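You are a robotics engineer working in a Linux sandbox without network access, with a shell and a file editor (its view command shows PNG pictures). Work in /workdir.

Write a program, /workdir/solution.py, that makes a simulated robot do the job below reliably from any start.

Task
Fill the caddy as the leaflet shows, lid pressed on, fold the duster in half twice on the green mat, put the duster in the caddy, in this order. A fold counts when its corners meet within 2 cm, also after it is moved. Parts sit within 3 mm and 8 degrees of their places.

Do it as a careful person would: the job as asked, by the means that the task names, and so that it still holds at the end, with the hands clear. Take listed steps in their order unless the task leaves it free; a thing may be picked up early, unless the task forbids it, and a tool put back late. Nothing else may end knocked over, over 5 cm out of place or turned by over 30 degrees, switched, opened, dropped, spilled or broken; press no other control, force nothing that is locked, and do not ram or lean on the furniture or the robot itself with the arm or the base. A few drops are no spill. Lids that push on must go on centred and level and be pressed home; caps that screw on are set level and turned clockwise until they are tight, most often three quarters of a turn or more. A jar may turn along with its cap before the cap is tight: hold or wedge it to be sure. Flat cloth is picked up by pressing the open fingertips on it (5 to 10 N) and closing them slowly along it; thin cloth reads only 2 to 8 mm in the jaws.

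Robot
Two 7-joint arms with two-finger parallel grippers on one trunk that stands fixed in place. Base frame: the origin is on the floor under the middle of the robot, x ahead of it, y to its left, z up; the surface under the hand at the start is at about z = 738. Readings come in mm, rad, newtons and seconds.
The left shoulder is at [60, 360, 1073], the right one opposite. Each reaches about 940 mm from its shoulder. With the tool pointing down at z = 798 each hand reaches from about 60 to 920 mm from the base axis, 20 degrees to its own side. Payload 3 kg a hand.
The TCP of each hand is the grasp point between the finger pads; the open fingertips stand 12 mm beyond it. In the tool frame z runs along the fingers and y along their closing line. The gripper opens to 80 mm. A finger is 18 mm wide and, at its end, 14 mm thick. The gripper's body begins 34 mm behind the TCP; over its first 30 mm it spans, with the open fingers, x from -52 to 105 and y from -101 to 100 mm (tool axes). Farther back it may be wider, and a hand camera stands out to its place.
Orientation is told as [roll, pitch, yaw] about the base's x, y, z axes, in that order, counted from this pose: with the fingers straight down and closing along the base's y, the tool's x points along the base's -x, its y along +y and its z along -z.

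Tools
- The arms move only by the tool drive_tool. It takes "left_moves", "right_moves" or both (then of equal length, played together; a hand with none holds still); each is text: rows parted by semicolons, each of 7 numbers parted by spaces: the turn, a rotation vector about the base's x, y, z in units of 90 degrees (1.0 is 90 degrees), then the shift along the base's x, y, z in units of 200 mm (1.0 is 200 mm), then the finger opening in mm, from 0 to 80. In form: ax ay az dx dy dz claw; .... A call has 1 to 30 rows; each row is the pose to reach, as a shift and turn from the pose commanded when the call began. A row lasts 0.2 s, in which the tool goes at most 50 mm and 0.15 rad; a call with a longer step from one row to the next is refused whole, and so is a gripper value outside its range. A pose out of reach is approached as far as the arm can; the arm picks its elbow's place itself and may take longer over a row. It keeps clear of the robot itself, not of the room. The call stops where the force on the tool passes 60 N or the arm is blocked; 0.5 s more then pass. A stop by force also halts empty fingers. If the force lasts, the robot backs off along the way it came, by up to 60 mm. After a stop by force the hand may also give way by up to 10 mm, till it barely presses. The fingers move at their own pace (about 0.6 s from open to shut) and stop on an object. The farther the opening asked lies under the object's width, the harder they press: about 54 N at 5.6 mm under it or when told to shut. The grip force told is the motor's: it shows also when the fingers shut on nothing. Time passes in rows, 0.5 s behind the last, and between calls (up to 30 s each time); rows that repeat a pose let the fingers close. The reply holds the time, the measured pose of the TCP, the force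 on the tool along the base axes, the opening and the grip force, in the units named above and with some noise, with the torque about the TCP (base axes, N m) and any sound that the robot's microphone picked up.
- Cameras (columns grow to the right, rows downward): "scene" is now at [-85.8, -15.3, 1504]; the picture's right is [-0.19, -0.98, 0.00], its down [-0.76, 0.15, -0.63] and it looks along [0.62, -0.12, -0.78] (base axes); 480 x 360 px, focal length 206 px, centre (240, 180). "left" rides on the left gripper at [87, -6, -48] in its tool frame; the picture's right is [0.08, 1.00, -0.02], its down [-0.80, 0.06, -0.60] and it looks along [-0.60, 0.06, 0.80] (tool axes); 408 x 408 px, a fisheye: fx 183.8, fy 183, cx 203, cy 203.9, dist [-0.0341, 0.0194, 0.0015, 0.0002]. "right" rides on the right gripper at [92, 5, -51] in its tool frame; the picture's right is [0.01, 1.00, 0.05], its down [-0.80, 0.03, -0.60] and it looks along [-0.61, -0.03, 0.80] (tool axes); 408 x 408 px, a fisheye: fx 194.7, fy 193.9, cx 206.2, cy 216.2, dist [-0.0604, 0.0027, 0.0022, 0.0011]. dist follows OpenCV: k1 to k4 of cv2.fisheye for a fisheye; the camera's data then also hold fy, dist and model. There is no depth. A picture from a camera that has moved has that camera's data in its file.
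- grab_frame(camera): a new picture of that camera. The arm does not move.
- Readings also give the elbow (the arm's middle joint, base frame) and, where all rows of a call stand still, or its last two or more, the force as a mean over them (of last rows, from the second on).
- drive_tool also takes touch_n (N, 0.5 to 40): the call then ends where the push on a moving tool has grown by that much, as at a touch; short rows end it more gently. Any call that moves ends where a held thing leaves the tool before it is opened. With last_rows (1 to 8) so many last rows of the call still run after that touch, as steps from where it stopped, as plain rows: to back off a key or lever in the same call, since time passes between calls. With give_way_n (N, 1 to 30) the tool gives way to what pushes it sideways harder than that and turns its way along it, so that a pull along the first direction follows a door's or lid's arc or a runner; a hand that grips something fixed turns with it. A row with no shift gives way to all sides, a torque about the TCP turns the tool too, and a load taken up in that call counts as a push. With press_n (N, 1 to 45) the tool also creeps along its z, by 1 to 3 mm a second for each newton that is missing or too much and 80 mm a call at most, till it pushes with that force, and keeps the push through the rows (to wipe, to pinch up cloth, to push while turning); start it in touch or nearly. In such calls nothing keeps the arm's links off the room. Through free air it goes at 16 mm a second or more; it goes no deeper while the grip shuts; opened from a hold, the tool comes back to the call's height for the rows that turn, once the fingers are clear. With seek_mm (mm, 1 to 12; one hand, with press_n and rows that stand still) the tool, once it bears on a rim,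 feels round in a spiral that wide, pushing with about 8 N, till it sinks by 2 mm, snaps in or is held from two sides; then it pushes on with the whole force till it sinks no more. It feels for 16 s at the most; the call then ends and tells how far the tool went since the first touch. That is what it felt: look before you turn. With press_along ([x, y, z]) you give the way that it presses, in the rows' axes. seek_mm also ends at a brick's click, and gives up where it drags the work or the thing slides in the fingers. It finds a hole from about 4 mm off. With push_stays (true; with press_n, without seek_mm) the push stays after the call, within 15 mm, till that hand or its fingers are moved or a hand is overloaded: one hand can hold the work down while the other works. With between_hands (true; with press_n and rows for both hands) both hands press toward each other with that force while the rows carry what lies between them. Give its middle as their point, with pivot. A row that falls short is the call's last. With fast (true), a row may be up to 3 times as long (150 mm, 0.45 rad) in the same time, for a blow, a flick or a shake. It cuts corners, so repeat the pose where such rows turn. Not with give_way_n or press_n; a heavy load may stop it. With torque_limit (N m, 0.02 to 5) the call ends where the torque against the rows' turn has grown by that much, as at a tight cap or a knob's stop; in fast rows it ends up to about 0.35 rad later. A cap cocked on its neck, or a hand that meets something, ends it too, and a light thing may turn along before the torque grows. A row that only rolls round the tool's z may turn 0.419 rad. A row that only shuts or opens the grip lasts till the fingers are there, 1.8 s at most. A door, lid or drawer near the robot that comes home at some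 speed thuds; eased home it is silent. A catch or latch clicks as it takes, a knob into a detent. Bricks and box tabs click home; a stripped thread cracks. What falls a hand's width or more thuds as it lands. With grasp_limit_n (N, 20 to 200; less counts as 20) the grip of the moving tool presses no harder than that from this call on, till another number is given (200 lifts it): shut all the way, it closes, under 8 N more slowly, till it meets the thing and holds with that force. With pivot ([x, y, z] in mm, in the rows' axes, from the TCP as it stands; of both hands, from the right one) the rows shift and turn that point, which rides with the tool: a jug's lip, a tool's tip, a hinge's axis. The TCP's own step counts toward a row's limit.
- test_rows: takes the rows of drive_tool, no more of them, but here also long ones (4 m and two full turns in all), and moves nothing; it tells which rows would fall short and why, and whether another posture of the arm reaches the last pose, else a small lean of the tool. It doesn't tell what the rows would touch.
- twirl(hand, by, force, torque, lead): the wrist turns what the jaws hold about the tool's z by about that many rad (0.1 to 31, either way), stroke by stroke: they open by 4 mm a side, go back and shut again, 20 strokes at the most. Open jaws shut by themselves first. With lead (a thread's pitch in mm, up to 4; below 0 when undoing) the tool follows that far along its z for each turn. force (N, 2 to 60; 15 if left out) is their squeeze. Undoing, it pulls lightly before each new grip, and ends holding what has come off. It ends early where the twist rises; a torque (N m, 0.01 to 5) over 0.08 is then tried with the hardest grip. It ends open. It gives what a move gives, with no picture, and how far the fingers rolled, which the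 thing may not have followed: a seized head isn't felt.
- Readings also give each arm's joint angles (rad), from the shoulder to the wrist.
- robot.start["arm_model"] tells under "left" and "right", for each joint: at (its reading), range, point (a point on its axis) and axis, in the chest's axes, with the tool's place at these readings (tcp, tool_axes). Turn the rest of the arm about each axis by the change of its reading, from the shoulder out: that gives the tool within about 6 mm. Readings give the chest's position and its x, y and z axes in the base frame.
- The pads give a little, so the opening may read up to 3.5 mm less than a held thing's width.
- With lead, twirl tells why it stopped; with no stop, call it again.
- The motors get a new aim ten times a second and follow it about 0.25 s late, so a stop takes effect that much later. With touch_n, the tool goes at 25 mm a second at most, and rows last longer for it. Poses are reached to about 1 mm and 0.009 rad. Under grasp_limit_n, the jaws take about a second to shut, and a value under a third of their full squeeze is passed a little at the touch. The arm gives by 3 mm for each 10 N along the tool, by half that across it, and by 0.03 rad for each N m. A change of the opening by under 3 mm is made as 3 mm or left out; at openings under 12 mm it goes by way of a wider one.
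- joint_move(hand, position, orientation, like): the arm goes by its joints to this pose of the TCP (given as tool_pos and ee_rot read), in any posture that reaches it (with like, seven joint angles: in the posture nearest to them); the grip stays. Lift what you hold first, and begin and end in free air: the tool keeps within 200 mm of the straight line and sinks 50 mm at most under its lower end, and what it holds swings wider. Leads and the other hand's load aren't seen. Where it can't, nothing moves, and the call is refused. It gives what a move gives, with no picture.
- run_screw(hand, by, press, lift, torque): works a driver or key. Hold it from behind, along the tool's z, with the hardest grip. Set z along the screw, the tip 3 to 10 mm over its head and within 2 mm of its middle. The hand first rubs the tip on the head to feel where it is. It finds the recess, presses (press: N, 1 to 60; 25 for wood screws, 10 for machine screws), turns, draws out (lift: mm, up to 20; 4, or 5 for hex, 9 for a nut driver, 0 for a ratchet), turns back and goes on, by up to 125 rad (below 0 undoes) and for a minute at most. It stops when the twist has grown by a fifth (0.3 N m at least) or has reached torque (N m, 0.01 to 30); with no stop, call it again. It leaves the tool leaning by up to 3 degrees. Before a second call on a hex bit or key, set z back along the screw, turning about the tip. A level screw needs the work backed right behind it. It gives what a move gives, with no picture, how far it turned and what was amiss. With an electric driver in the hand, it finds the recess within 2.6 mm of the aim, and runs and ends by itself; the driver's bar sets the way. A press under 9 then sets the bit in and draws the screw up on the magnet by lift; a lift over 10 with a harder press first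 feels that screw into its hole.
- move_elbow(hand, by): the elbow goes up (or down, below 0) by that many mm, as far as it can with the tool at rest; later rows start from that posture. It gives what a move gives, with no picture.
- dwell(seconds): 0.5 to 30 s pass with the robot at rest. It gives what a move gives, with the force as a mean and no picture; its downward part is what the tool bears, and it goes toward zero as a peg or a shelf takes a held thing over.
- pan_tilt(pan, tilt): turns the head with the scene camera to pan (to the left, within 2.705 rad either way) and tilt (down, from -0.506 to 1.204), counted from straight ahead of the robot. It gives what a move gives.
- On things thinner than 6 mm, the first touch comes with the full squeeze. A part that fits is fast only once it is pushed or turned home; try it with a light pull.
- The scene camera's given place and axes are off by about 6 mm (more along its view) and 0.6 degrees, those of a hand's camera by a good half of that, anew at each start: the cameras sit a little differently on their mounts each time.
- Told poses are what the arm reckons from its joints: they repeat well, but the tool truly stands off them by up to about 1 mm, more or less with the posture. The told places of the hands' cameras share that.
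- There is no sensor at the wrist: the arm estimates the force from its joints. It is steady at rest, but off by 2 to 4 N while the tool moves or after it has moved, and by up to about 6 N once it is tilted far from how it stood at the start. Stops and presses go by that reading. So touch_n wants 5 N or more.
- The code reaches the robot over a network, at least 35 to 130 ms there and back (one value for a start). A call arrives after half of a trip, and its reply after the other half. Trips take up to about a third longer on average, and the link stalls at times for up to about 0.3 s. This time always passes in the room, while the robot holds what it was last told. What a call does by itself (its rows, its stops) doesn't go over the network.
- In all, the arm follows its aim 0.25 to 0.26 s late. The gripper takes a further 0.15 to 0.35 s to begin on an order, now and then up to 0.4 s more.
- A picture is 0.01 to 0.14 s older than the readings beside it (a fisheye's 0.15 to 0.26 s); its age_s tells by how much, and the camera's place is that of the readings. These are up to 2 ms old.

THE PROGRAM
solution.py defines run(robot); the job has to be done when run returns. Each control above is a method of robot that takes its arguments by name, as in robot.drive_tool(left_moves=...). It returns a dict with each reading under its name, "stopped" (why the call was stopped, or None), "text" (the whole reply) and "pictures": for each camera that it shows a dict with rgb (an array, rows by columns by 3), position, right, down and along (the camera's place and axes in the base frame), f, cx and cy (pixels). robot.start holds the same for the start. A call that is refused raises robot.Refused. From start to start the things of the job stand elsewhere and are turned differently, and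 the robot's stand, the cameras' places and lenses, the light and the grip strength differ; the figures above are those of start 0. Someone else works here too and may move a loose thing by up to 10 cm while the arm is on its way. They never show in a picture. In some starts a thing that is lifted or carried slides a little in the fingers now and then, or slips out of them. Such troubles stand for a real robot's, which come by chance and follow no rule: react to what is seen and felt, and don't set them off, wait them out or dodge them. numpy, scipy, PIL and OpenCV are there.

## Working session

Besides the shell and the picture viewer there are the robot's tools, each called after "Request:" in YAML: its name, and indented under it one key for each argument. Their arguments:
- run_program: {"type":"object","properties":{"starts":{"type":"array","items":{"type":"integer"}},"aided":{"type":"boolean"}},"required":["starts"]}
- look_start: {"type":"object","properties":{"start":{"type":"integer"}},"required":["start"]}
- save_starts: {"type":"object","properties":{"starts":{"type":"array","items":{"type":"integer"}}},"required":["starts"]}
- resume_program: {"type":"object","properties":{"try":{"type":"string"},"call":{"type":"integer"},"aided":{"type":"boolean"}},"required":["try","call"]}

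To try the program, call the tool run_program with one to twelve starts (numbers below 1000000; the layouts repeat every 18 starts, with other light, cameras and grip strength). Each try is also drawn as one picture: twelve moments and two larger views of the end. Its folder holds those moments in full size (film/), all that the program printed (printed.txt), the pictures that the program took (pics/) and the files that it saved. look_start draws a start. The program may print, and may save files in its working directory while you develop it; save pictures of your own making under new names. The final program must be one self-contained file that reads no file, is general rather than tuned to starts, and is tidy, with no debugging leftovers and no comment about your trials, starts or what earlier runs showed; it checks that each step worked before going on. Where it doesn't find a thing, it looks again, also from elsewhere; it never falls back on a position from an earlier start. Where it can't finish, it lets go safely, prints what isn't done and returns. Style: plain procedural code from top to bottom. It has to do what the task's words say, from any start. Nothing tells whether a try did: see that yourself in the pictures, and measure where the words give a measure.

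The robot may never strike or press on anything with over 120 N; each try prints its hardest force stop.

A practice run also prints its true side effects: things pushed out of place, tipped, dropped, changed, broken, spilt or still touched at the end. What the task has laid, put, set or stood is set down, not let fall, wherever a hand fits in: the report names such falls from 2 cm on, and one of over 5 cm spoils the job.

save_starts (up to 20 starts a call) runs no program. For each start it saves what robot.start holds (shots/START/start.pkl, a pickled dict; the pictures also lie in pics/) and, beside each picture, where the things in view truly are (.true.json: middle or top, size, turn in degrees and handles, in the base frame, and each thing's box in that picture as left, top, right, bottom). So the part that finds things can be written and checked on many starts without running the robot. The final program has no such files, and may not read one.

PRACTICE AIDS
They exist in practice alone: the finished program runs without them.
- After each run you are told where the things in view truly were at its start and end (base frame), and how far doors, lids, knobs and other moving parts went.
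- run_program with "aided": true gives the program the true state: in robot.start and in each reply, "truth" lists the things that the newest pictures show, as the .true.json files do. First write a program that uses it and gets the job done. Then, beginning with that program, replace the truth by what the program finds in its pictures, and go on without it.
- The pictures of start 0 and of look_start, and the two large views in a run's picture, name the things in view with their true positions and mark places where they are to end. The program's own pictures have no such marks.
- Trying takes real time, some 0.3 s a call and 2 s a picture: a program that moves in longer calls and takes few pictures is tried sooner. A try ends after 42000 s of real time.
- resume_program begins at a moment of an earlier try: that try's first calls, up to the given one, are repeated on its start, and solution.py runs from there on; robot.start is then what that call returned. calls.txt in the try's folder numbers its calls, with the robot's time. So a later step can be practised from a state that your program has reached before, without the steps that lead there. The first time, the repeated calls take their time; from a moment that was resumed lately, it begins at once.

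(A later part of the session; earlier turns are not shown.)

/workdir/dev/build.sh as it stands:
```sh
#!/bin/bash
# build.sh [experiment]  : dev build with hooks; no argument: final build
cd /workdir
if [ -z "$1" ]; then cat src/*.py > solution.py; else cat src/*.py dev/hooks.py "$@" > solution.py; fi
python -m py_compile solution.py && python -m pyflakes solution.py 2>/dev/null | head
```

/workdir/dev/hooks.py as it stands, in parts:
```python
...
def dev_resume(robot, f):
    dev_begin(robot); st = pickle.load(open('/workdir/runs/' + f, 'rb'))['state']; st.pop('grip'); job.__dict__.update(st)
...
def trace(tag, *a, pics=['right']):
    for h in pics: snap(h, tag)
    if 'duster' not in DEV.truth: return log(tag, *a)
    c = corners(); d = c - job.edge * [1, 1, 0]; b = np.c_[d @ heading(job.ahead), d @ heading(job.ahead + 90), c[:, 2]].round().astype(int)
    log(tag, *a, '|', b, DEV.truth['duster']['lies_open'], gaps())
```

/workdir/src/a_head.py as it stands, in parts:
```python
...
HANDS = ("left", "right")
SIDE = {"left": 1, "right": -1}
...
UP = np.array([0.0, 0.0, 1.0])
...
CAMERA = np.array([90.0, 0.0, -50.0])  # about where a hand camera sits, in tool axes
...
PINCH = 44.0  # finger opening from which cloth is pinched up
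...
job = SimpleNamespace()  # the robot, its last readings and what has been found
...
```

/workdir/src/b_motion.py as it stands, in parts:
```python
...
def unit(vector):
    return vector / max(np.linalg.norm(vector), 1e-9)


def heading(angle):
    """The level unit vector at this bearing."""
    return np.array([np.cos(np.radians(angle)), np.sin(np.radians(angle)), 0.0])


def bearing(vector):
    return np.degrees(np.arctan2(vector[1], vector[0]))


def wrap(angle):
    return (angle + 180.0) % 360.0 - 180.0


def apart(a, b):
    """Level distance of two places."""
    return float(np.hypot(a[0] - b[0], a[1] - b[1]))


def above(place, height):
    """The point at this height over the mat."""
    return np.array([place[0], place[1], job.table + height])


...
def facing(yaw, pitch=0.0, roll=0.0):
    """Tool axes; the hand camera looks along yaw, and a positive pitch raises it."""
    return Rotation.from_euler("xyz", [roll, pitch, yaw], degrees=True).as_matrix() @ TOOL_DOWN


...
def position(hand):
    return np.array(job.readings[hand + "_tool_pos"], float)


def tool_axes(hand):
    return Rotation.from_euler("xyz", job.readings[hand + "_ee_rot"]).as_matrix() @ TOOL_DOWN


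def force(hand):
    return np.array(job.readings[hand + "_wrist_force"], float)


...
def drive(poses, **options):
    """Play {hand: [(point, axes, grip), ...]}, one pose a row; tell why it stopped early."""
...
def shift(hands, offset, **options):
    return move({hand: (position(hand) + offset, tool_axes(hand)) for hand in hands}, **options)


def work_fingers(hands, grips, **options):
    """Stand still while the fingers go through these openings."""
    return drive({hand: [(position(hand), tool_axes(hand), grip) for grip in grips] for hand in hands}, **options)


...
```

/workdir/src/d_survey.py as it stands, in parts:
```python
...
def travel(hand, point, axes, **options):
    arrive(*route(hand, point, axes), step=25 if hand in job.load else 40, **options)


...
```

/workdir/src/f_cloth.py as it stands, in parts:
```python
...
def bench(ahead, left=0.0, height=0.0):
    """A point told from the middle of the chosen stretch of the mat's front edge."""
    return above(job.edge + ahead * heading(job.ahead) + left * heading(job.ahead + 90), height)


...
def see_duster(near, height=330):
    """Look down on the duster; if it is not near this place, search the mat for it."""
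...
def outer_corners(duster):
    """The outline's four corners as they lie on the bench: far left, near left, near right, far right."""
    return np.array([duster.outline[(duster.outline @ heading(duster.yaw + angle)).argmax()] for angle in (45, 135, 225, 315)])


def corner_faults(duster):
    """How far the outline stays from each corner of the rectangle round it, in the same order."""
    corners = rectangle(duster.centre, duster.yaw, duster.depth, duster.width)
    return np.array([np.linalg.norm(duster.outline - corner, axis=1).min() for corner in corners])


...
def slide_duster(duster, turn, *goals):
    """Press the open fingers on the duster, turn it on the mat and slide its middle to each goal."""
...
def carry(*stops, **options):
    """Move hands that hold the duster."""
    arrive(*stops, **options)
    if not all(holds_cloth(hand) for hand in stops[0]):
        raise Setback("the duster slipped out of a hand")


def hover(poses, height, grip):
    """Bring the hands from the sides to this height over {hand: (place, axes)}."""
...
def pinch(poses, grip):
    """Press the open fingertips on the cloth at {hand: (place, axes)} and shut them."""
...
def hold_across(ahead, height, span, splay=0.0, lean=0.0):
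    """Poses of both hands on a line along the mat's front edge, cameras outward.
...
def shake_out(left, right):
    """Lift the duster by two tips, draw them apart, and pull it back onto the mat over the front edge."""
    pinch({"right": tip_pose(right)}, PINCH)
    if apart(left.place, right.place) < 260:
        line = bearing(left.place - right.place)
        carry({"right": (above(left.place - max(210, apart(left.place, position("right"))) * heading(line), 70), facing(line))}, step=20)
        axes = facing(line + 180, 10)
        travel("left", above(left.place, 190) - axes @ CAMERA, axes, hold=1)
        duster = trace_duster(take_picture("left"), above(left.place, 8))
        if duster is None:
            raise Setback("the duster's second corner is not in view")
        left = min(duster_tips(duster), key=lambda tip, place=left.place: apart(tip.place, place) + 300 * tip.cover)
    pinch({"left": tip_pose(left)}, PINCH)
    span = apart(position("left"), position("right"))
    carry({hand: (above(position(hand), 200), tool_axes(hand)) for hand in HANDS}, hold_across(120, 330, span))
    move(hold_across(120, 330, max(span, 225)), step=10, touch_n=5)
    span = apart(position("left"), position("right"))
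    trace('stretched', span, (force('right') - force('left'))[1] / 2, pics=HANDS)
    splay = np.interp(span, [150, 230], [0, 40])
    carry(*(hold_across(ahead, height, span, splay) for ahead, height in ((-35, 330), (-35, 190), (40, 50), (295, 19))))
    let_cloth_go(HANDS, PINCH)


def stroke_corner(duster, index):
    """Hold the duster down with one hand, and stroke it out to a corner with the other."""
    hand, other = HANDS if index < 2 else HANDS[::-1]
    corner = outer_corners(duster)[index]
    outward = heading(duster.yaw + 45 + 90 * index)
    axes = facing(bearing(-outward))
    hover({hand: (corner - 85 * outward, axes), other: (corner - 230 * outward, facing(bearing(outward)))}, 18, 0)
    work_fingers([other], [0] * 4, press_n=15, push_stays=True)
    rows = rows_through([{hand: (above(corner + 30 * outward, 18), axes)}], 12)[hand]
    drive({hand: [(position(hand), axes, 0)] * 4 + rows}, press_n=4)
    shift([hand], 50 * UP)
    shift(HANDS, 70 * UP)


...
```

```bash
cd /workdir; head -24 runs/050_start4/log.txt; python dev/vis.py raw /tmp/a.png 6 150 1.15 $(ls runs/050_start4/snap* | grep -v "survey\|bench" | head -18)
```

```text
[11 273] bench [305.4,50.4,736.1] -13.74
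[23 297] seen 25251 0.32 0.26 90.80 | [[255,-4,1],[264,-81,15],[117,24,1],[144,93,1]] 0.27 [79,74,181,148,140,213]
[27 308] pinched 2.00 | [[254,-10,1],[261,-77,26],[117,24,1],[144,93,1]] 0.27 [71,74,177,152,141,208]
[30 316] SETBACK spread_duster a hand did not get to its place
[40 333] seen 36801 0.32 0.19 145.06 | [[353,-131,1],[270,-245,14],[193,-41,1],[237,20,1]] 0.39 [142,75,219,191,184,268]
[44 342] pinched 2.00 | [[353,-131,1],[275,-240,13],[193,-40,1],[237,20,1]] 0.39 [135,75,217,191,185,263]
[47 350] SETBACK spread_duster a hand did not get to its place
[65 385] seen 49645 0.32 0.23 250.49 | [[257,66,1],[258,-163,15],[78,4,1],[56,85,1]] 0.52 [229,84,246,202,190,320]
[69 394] pinched 1.80 | [[257,66,1],[258,-153,11],[79,0,1],[56,82,1]] 0.53 [219,85,237,202,190,311]
[77 410] pinched 2.40 | [[287,76,8],[259,-153,66],[89,-7,1],[73,76,2]] 0.48 [238,85,233,214,215,303]
[82 417] stretched 212.64 1.75 | [[106,149,317],[120,-111,329],[159,-46,77],[100,166,113]] 0.13 [261,223,263,205,314,352]
[88 435] shaken 75732 [54.5,39.6,6.,9.1] | [[318,151,1],[301,-114,15],[20,-105,1],[67,178,2]] 0.83 [266,286,282,252,393,374]
[96 458] untucked [11.2,15.8,24.8,7.3] | [[57,158,1],[327,135,15],[322,-148,1],[40,-117,2]] 0.88 [271,284,284,275,405,383]
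[98 464] SETBACK spread_duster a hand did not get to its place
[114 501] seen 81916 0.31 0.28 281.01 | [[324,-128,1],[52,-151,16],[7,128,2],[292,150,3]] 0.89 [274,286,283,280,407,386]
[118 512] pinched 2.40 | [[325,-127,15],[62,-155,21],[9,125,2],[296,144,3]] 0.85 [264,287,286,273,404,380]
[122 523] pinched 1.80 | [[325,-127,15],[61,-151,21],[18,132,1],[292,146,11]] 0.82 [265,275,287,275,402,377]
[127 528] stretched 248.68 1.60 | [[118,-149,330],[108,-148,99],[140,117,79],[119,138,327]] 0.16 [231,250,268,286,366,366]
[133 548] shaken 79346 [19.6,6.6,16.,13.8] | [[314,-144,12],[47,-143,21],[25,143,2],[312,137,6]] 0.87 [267,287,288,281,407,386]
[141 574] CRASH ve
    job.readings.update(job.robot.drive_tool(**row_texts(part), **options))
                        ~~~~~~~~~~~~~~~~~~~~^^^^^^^^^^^^^^^^^^^^^^^^^^^^^^
  File "solution.py", line 1181, in call
    if job.readings['time_s'] > DEV.limit: DEV.limit = 1e9; raise TimeoutError('time cap')
```

View /tmp/a.png

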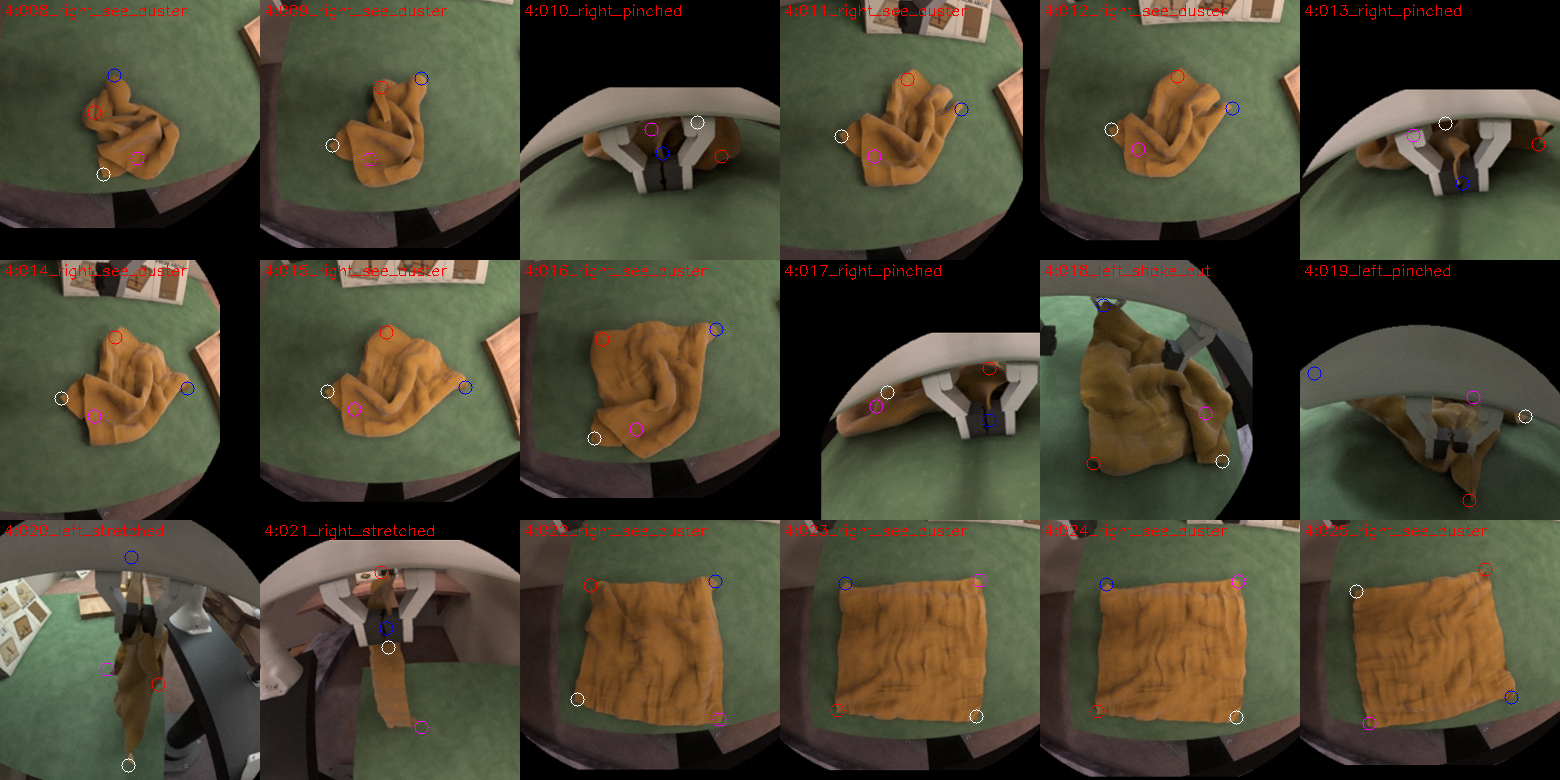

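```bash
cd /workdir; cat > dev/sub.py <<'EOF'
def sub(f, a, b):
    s = open('/workdir/' + f).read(); assert s.count(a) >= 1, (f, a); open('/workdir/' + f, 'w').write(s.replace(a, b))
EOF
python - <<'EOF'
exec(open('dev/sub.py').read())
sub('src/f_cloth.py','''        axes = facing(line + 180, 10)
        travel("left", above(left.place, 190) - axes @ CAMERA, axes, hold=1)''','''        travel("left", above(left.place - 15 * heading(line), 130), facing(line + 180), hold=1)''')
sub('src/f_cloth.py','corner - 230 * outward','corner - 310 * outward')
EOF
cat > src/f_fold.py <<'EOF'
def skew_of(duster):
    """By how much the diagonal from far left to near right is longer than the other."""
    corners = outer_corners(duster)
    return apart(corners[0], corners[2]) - apart(corners[1], corners[3])


def pull_square(duster):
    """Draw the shorter diagonal out with both hands until the two are alike; give the shape."""
    for _ in range(4):
        skew = skew_of(duster)
        trace('skew', skew, corner_faults(duster), pics=[])
        if abs(skew) < 6:
            break
        ends = outer_corners(duster)[[1, 3] if skew > 0 else [0, 2]]
        ways = {hand: unit(end - ends.mean(0)) for hand, end in zip(HANDS, ends)}
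        hover({hand: (end - 55 * ways[hand], facing(bearing(-ways[hand]))) for hand, end in zip(HANDS, ends)}, 18, 30)
        pulls = [0] * 4 + list(np.linspace(0, 5 + 0.3 * abs(skew), 6))
        drive({hand: [(position(hand) + pull * ways[hand], tool_axes(hand), 30) for pull in pulls] for hand in HANDS}, press_n=6)
        trace('pulled', force('left') @ ways['left'], force('right') @ ways['right'])
        shift(HANDS, 70 * UP)
        duster = see_duster(duster.centre, 280)
    return duster


# ---------------------------------------------------------------- folding the duster

def lined_up(duster, crease):
    """Turn the duster so that a crease of this bearing runs along the mat's front edge; give its shape."""
    turn = wrap(2 * (job.ahead + 90 - crease)) / 2
    if abs(turn) < 15 and apart(duster.centre, bench(170)) < 60:
        return duster
    slide_duster(duster, turn, bench(175))
    return see_duster(bench(175), 280)


def fold_across(duster, inset, lead, low=20, lean=16, grip=PINCH):
    """Pinch up the duster's middle line, let its halves hang, and pull it back onto the mat doubled."""
    corners = outer_corners(duster)
    along, across = corners[[0, 3]].mean(0) - corners[[1, 2]].mean(0), corners[:2].mean(0) - corners[2:].mean(0)
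    line, poses = unit(across + np.cross(UP, along)), {}
    crossing = duster.outline[np.abs((duster.outline - corners.mean(0)) @ np.cross(line, UP) + lead) < 1]
    for hand in HANDS:
        outward = SIDE[hand] * line
        poses[hand] = (crossing[(crossing @ outward).argmax()] - inset * outward, facing(bearing(-outward), -7))
    pinch(poses, grip)
    drop, span = np.linalg.norm(along) / 2, apart(position("left"), position("right"))
    carry({hand: (above(position(hand), 100), tool_axes(hand)) for hand in HANDS}, hold_across(100, drop + 35, span), step=25, hold=2)
    trace('hang', span, pics=HANDS)
    carry(hold_across(-70, drop + 35, span), hold_across(-70, 50, span), hold_across(-10, low + 5, span, lean=lean), step=20)
    trace('edge', pics=HANDS)
    carry(hold_across(20, low, span, lean=lean), hold_across(drop + 40, low, span, lean=lean), step=20)
    trace('laid', pics=HANDS)
    work_fingers(HANDS, [25, 25])
    shift(HANDS, 70 * UP)
    trace('released', pics=HANDS)


EOF
cat > dev/x_try.py <<'EOF'
def run(robot):
    dev_resume(robot, '050_start4/snap_023_right_see_duster.pkl')
    d = pull_square(see_duster(bench(180), 280))
    fold_across(lined_up(d, d.yaw + 90), 14, 0)
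    d = see_duster(bench(120), 280)
    d = lined_up(d, d.yaw); trace('turned', d.depth, d.width, pics=[])
EOF
dev/build.sh dev/x_try.py
```

```text
(no output)
```

Request:
resume_program:
  try: "050_start4"
  call: 281
  aided: true

```text
start 4: the program ran to its end; ended at 533 s after 42 calls; force stops 0; side effects: none; picture: runs/051_start4/film.png
truly, at the start (base frame, mm): wax tin middle [678.0, -187.0, 757.0], turned 179.0 degrees; wax brush middle [609.0, 47.0, 746.0], turned 157.0 degrees; tin lid middle [693.0, -3.0, 742.0], turned -31.0 degrees; duster middle [422.0, -33.0, 752.0], its own corners [[473.0, 18.0, 737.0], [527.0, -35.0, 750.0], [360.0, -32.0, 737.0], [348.0, 37.0, 737.0]], 25% lying open; green mat top [592.0, -269.0, 736.0], turned -104.0 degrees; caddy top [427.0, -528.0, 742.0], turned -84.0 degrees; caddy middle [389.0, -532.0, 752.0], turned -84.0 degrees; ladder rung middle [320.0, -753.0, 836.0], turned -104.0 degrees; ladder rung middle [375.0, -767.0, 836.0], turned -104.0 degrees; ladder rung middle [265.0, -740.0, 836.0], turned -104.0 degrees; waxing caddy leaflet middle [817.0, -337.0, 863.0], turned -104.0 degrees
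truly, at the end (base frame, mm): duster middle [474.0, 7.0, 742.0], its own corners [[318.0, -27.0, 741.0], [319.0, 2.0, 737.0], [590.0, -102.0, 737.0], [588.0, -98.0, 741.0]], 48% lying open; green mat top [592.0, -269.0, 736.0], turned -104.0 degrees; caddy top [427.0, -529.0, 742.0], turned -84.0 degrees; waxing caddy leaflet middle [817.0, -337.0, 863.0], turned -104.0 degrees
```

```bash
cd /workdir; head -24 runs/051_start4/log.txt; python dev/vis.py raw /tmp/a.png 6 150 1.15 $(ls runs/051_start4/snap* | grep -v "survey\|bench" | tail -12)
```

```text
[3 460] skew -9.16 [9.5,17.1,26.9,7.2] | [[57,158,1],[327,135,15],[322,-148,1],[40,-117,2]] 0.88 [271,284,284,275,405,383]
[7 470] pulled -0.93 -1.39 | [[54,161,1],[328,138,20],[323,-149,2],[35,-121,4]] 0.93 [276,289,288,283,411,392]
[11 479] skew 4.51 [7.4,19.4,14.2,6.8] | [[55,160,1],[331,139,20],[323,-148,2],[37,-121,3]] 0.91 [277,287,288,282,408,393]
[16 489] pinched 2.20 2.20 | [[67,161,1],[315,142,17],[305,-149,2],[56,-128,2]] 0.82 [249,250,292,289,391,375]
[20 494] hang 263.26 | [[105,140,27],[112,145,53],[93,-141,38],[90,-143,35]] 0.15 [27,4,288,283,282,290]
[24 499] edge | [[-21,140,-126],[-15,145,-102],[-30,-141,-114],[-33,-143,-114]] 0.14 [25,4,287,283,281,289]
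[27 502] laid | [[42,139,5],[68,146,1],[50,-147,1],[53,-144,5]] 0.46 [27,6,293,284,286,290]
[31 505] released | [[40,138,5],[68,146,1],[50,-147,1],[53,-143,5]] 0.48 [29,6,293,281,285,289]
[42 533] turned 302.17 153.63 | [[31,-72,5],[25,-44,1],[313,-80,1],[310,-77,5]] 0.48 [29,6,290,279,282,287]
```

View /tmp/a.png

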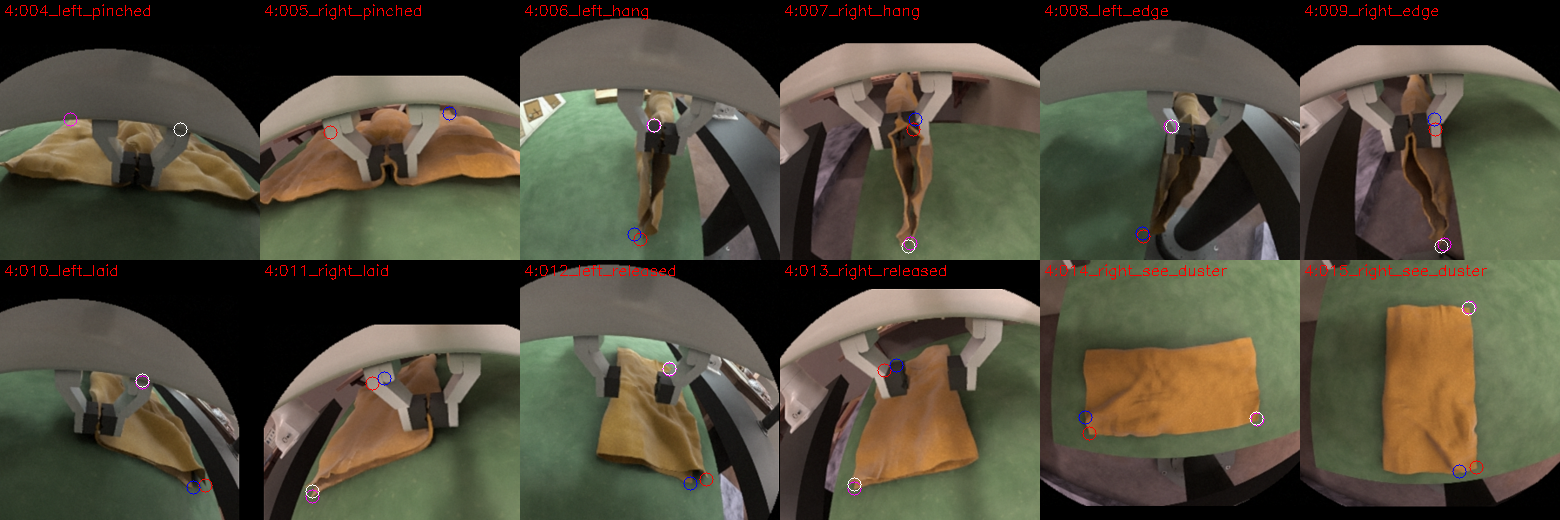

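```bash
cd /workdir && ls && wc -l src/*.py dev/*.py && cat src/a_head.py src/b_motion.py
```

```text
__pycache__
dev
pics
runs
shots
solution.py
src
start0
tmp
   41 src/a_head.py
  177 src/b_motion.py
  108 src/c_vision.py
  222 src/d_survey.py
  344 src/e_parts.py
  241 src/f_cloth.py
   57 src/f_fold.py
   28 src/g_main.py
  156 dev/base0.py
   11 dev/crop.py
   60 dev/hooks.py
   34 dev/lib.py
    8 dev/maps.py
   17 dev/plans.py
   16 dev/sheet.py
    2 dev/sub.py
   46 dev/vis.py
   16 dev/x_cloth.py
   21 dev/x_collect.py
   10 dev/x_parts.py
    6 dev/x_try.py
 1621 total
"""Fill the waxing caddy, fold the duster in half twice and lay it in the caddy.

Lengths are in mm, angles in degrees and places in the base frame.
"""
from types import SimpleNamespace

import cv2
import numpy as np
from scipy import ndimage
from scipy.optimize import least_squares
from scipy.spatial import cKDTree
from scipy.spatial.transform import Rotation

HANDS = ("left", "right")
SIDE = {"left": 1, "right": -1}
SHOULDER = {hand: np.array([60.0, 360.0 * SIDE[hand], 1073.0]) for hand in HANDS}
TOOL_DOWN = np.diag([-1.0, 1.0, -1.0])
UP = np.array([0.0, 0.0, 1.0])
TIP = 12.0  # fingertips beyond the TCP
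CAMERA = np.array([90.0, 0.0, -50.0])  # about where a hand camera sits, in tool axes
BETWEEN_HANDS = (520.0, -60.0)  # a place that both hands reach with ease
PINCH = 44.0  # finger opening from which cloth is pinched up
CELL = 3.0  # mesh of the map of the work place
TALL = 290.0  # height assumed for bulky things that are no part of the job

# Usual sizes of the things; the true ones differ by a factor that is measured.
RADIUS = {"tin": 26.3, "lid": 27.0, "label": 19.5, "recess": 27.0, "hole": 7.6}
HEIGHT = {"tin": 39.0, "lid": 11.0, "closed tin": 43.0, "brush": 20.0, "duster": 45.0,
          "block": 20.0, "wall": 29.0, "tray": 5.5, "recess": 11.3, "hole": 2.0}
CADDY_SIZE = (280.0, 210.0)
IN_CADDY = {"recess": (-105.0, 43.0), "hole": (-105.0, -54.2), "tray": (35.0, 0.0)}  # ahead, to the left
BRUSH_LENGTH, HANDLE_LENGTH = 118.7, 74.0
DUSTER = 290.0

job = SimpleNamespace()  # the robot, its last readings and what has been found


class Setback(Exception):
    """An attempt at a step went wrong."""


# ---------------------------------------------------------------- geometry

def unit(vector):
    return vector / max(np.linalg.norm(vector), 1e-9)


def heading(angle):
    """The level unit vector at this bearing."""
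    return np.array([np.cos(np.radians(angle)), np.sin(np.radians(angle)), 0.0])


def bearing(vector):
    return np.degrees(np.arctan2(vector[1], vector[0]))


def wrap(angle):
    return (angle + 180.0) % 360.0 - 180.0


def apart(a, b):
    """Level distance of two places."""
    return float(np.hypot(a[0] - b[0], a[1] - b[1]))


def above(place, height):
    """The point at this height over the mat."""
    return np.array([place[0], place[1], job.table + height])


def turned(axis, angle):
    return Rotation.from_rotvec(np.radians(angle) * unit(axis)).as_matrix()


def facing(yaw, pitch=0.0, roll=0.0):
    """Tool axes; the hand camera looks along yaw, and a positive pitch raises it."""
    return Rotation.from_euler("xyz", [roll, pitch, yaw], degrees=True).as_matrix() @ TOOL_DOWN


def tilt_and_yaw(hand, point, axes):
    """Split tool axes into a level rotation vector and a yaw within the wrist's range."""
    swing = np.cross(-UP, axes[:, 2])
    tilt = unit(swing) * np.arctan2(np.linalg.norm(swing), -axes[2, 2])
    yaw = bearing(Rotation.from_rotvec(-tilt).apply(-axes[:, 0]))
    middle = bearing(point - SHOULDER[hand]) - 45 * SIDE[hand]
    return tilt, middle + wrap(yaw - middle)


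def wrist_twist(hand, point, axes):
    """How far the last joint stands from the middle of its range."""
    middle = bearing(point - SHOULDER[hand]) - 45 * SIDE[hand]
    return tilt_and_yaw(hand, point, axes)[1] - middle


def reach_left(hand, point, axes):
    """Reach to spare at this pose; below zero the arm can't take it."""
    to_wrist = point - 207 * axes[:, 2] - SHOULDER[hand]
    along = to_wrist @ axes[:, 2]
    stretch = np.hypot(along, np.linalg.norm(to_wrist - along * axes[:, 2]) - 88)
    return min(720 - stretch, (stretch - 140) / 3, 2 * (155 - abs(wrist_twist(hand, point, axes))))


# ---------------------------------------------------------------- motion

def position(hand):
    return np.array(job.readings[hand + "_tool_pos"], float)


def tool_axes(hand):
    return Rotation.from_euler("xyz", job.readings[hand + "_ee_rot"]).as_matrix() @ TOOL_DOWN


def force(hand):
    return np.array(job.readings[hand + "_wrist_force"], float)


def opening(hand):
    return float(job.readings[hand + "_grip_width"])


def row_texts(poses):
    """{hand: [(point, axes, grip), ...]} in the form that drive_tool takes."""
    texts = {}
    for hand, rows in poses.items():
        lines, last = [], np.zeros(3)
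        for point, axes, grip in rows:
            turn = Rotation.from_matrix(axes @ tool_axes(hand).T).as_rotvec()
            last = turn if np.linalg.norm(turn - last) < np.pi else turn - 2 * np.pi * unit(turn)
            numbers = [*last / (np.pi / 2), *(point - position(hand)) / 200, grip]
            lines.append(" ".join(f"{number:.5f}" for number in numbers))
        texts[hand + "_moves"] = "; ".join(lines)
    return texts


def drive(poses, **options):
    """Play {hand: [(point, axes, grip), ...]}, one pose a row; tell why it stopped early."""
    for first in range(0, len(next(iter(poses.values()))), 30):
        part = {hand: rows[first:first + 30] for hand, rows in poses.items()}
        job.readings.update(job.robot.drive_tool(**row_texts(part), **options))
        job.grip.update({hand: rows[-1][2] for hand, rows in part.items()})
        if job.readings["stopped"]:
            break
    return job.readings["stopped"]


def rows_through(stops, step=35.0, grip=None):
    """Rows along straight lines from the present poses through stops, each {hand: (point, axes)}."""
    poses = {hand: [] for hand in stops[0]}
    last = {hand: (position(hand), *tilt_and_yaw(hand, position(hand), tool_axes(hand))) for hand in poses}
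    for stop in stops:
        goal = {hand: (point, *tilt_and_yaw(hand, point, axes)) for hand, (point, axes) in stop.items()}
        count = 1
        for hand in poses:
            way, tilt, yaw = (np.linalg.norm(new - old) for new, old in zip(goal[hand], last[hand]))
            count = max(count, int(np.ceil(max(way / step, (tilt + np.radians(yaw)) / 0.125))))
        for hand in poses:
            for share in np.arange(1, count + 1) / count:
                point, tilt, yaw = (old + share * (new - old) for new, old in zip(goal[hand], last[hand]))
                axes = Rotation.from_rotvec(tilt).as_matrix() @ facing(yaw)
                poses[hand].append((point, axes, job.grip[hand] if grip is None else grip))
        last = goal
    return poses


def move(*stops, step=35.0, hold=0, grip=None, **options):
    poses = rows_through(stops, step, grip)
    return drive({hand: rows + rows[-1:] * hold for hand, rows in poses.items()}, **options)


def arrive(*stops, **options):
    """Move through the stops, and make sure that the hands got to the last one."""
    def miss():
        return max(np.linalg.norm(position(hand) - point) for hand, (point, _) in stops[-1].items())

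    stopped = move(*stops, **options)
    if not stopped and miss() > 5:
        stopped = move(stops[-1], **options)
    if stopped or miss() > 10:
        raise Setback(stopped or "a hand did not get to its place")


def in_reach(*stops):
    """Whether the arms can follow the way through these stops."""
    poses = {hand: rows[::-(1 + len(rows) // 30)][::-1] for hand, rows in rows_through(stops).items()}
    return "fall short" not in job.robot.test_rows(**row_texts(poses))["text"]


def go(hand, point, axes=None, **options):
    return move({hand: (point, tool_axes(hand) if axes is None else axes)}, **options)


def go_exactly(hand, point, axes):
    """Go to a pose and take out what is left of the error."""
    stopped = go(hand, point, axes, hold=1, step=25)
    if not stopped and np.linalg.norm(position(hand) - point) > 0.4:
        stopped = go(hand, point, axes, hold=1)
    return stopped


def shift(hands, offset, **options):
    return move({hand: (position(hand) + offset, tool_axes(hand)) for hand in hands}, **options)


def work_fingers(hands, grips, **options):
    """Stand still while the fingers go through these openings."""
    return drive({hand: [(position(hand), tool_axes(hand), grip) for grip in grips] for hand in hands}, **options)


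def touch_down(hand, depth, push=6):
    """Lower the tool until it bears on something; tell whether it did."""
    return bool(go(hand, position(hand) - depth * UP, step=max(3.0, depth / 29), touch_n=push))


def press_down(hand, push):
    """Push slowly on what lies under the tool until it bears this force; tell whether it did."""
    return bool(go(hand, position(hand) - (8 + 0.7 * push) * UP, step=1.5, touch_n=push))
```

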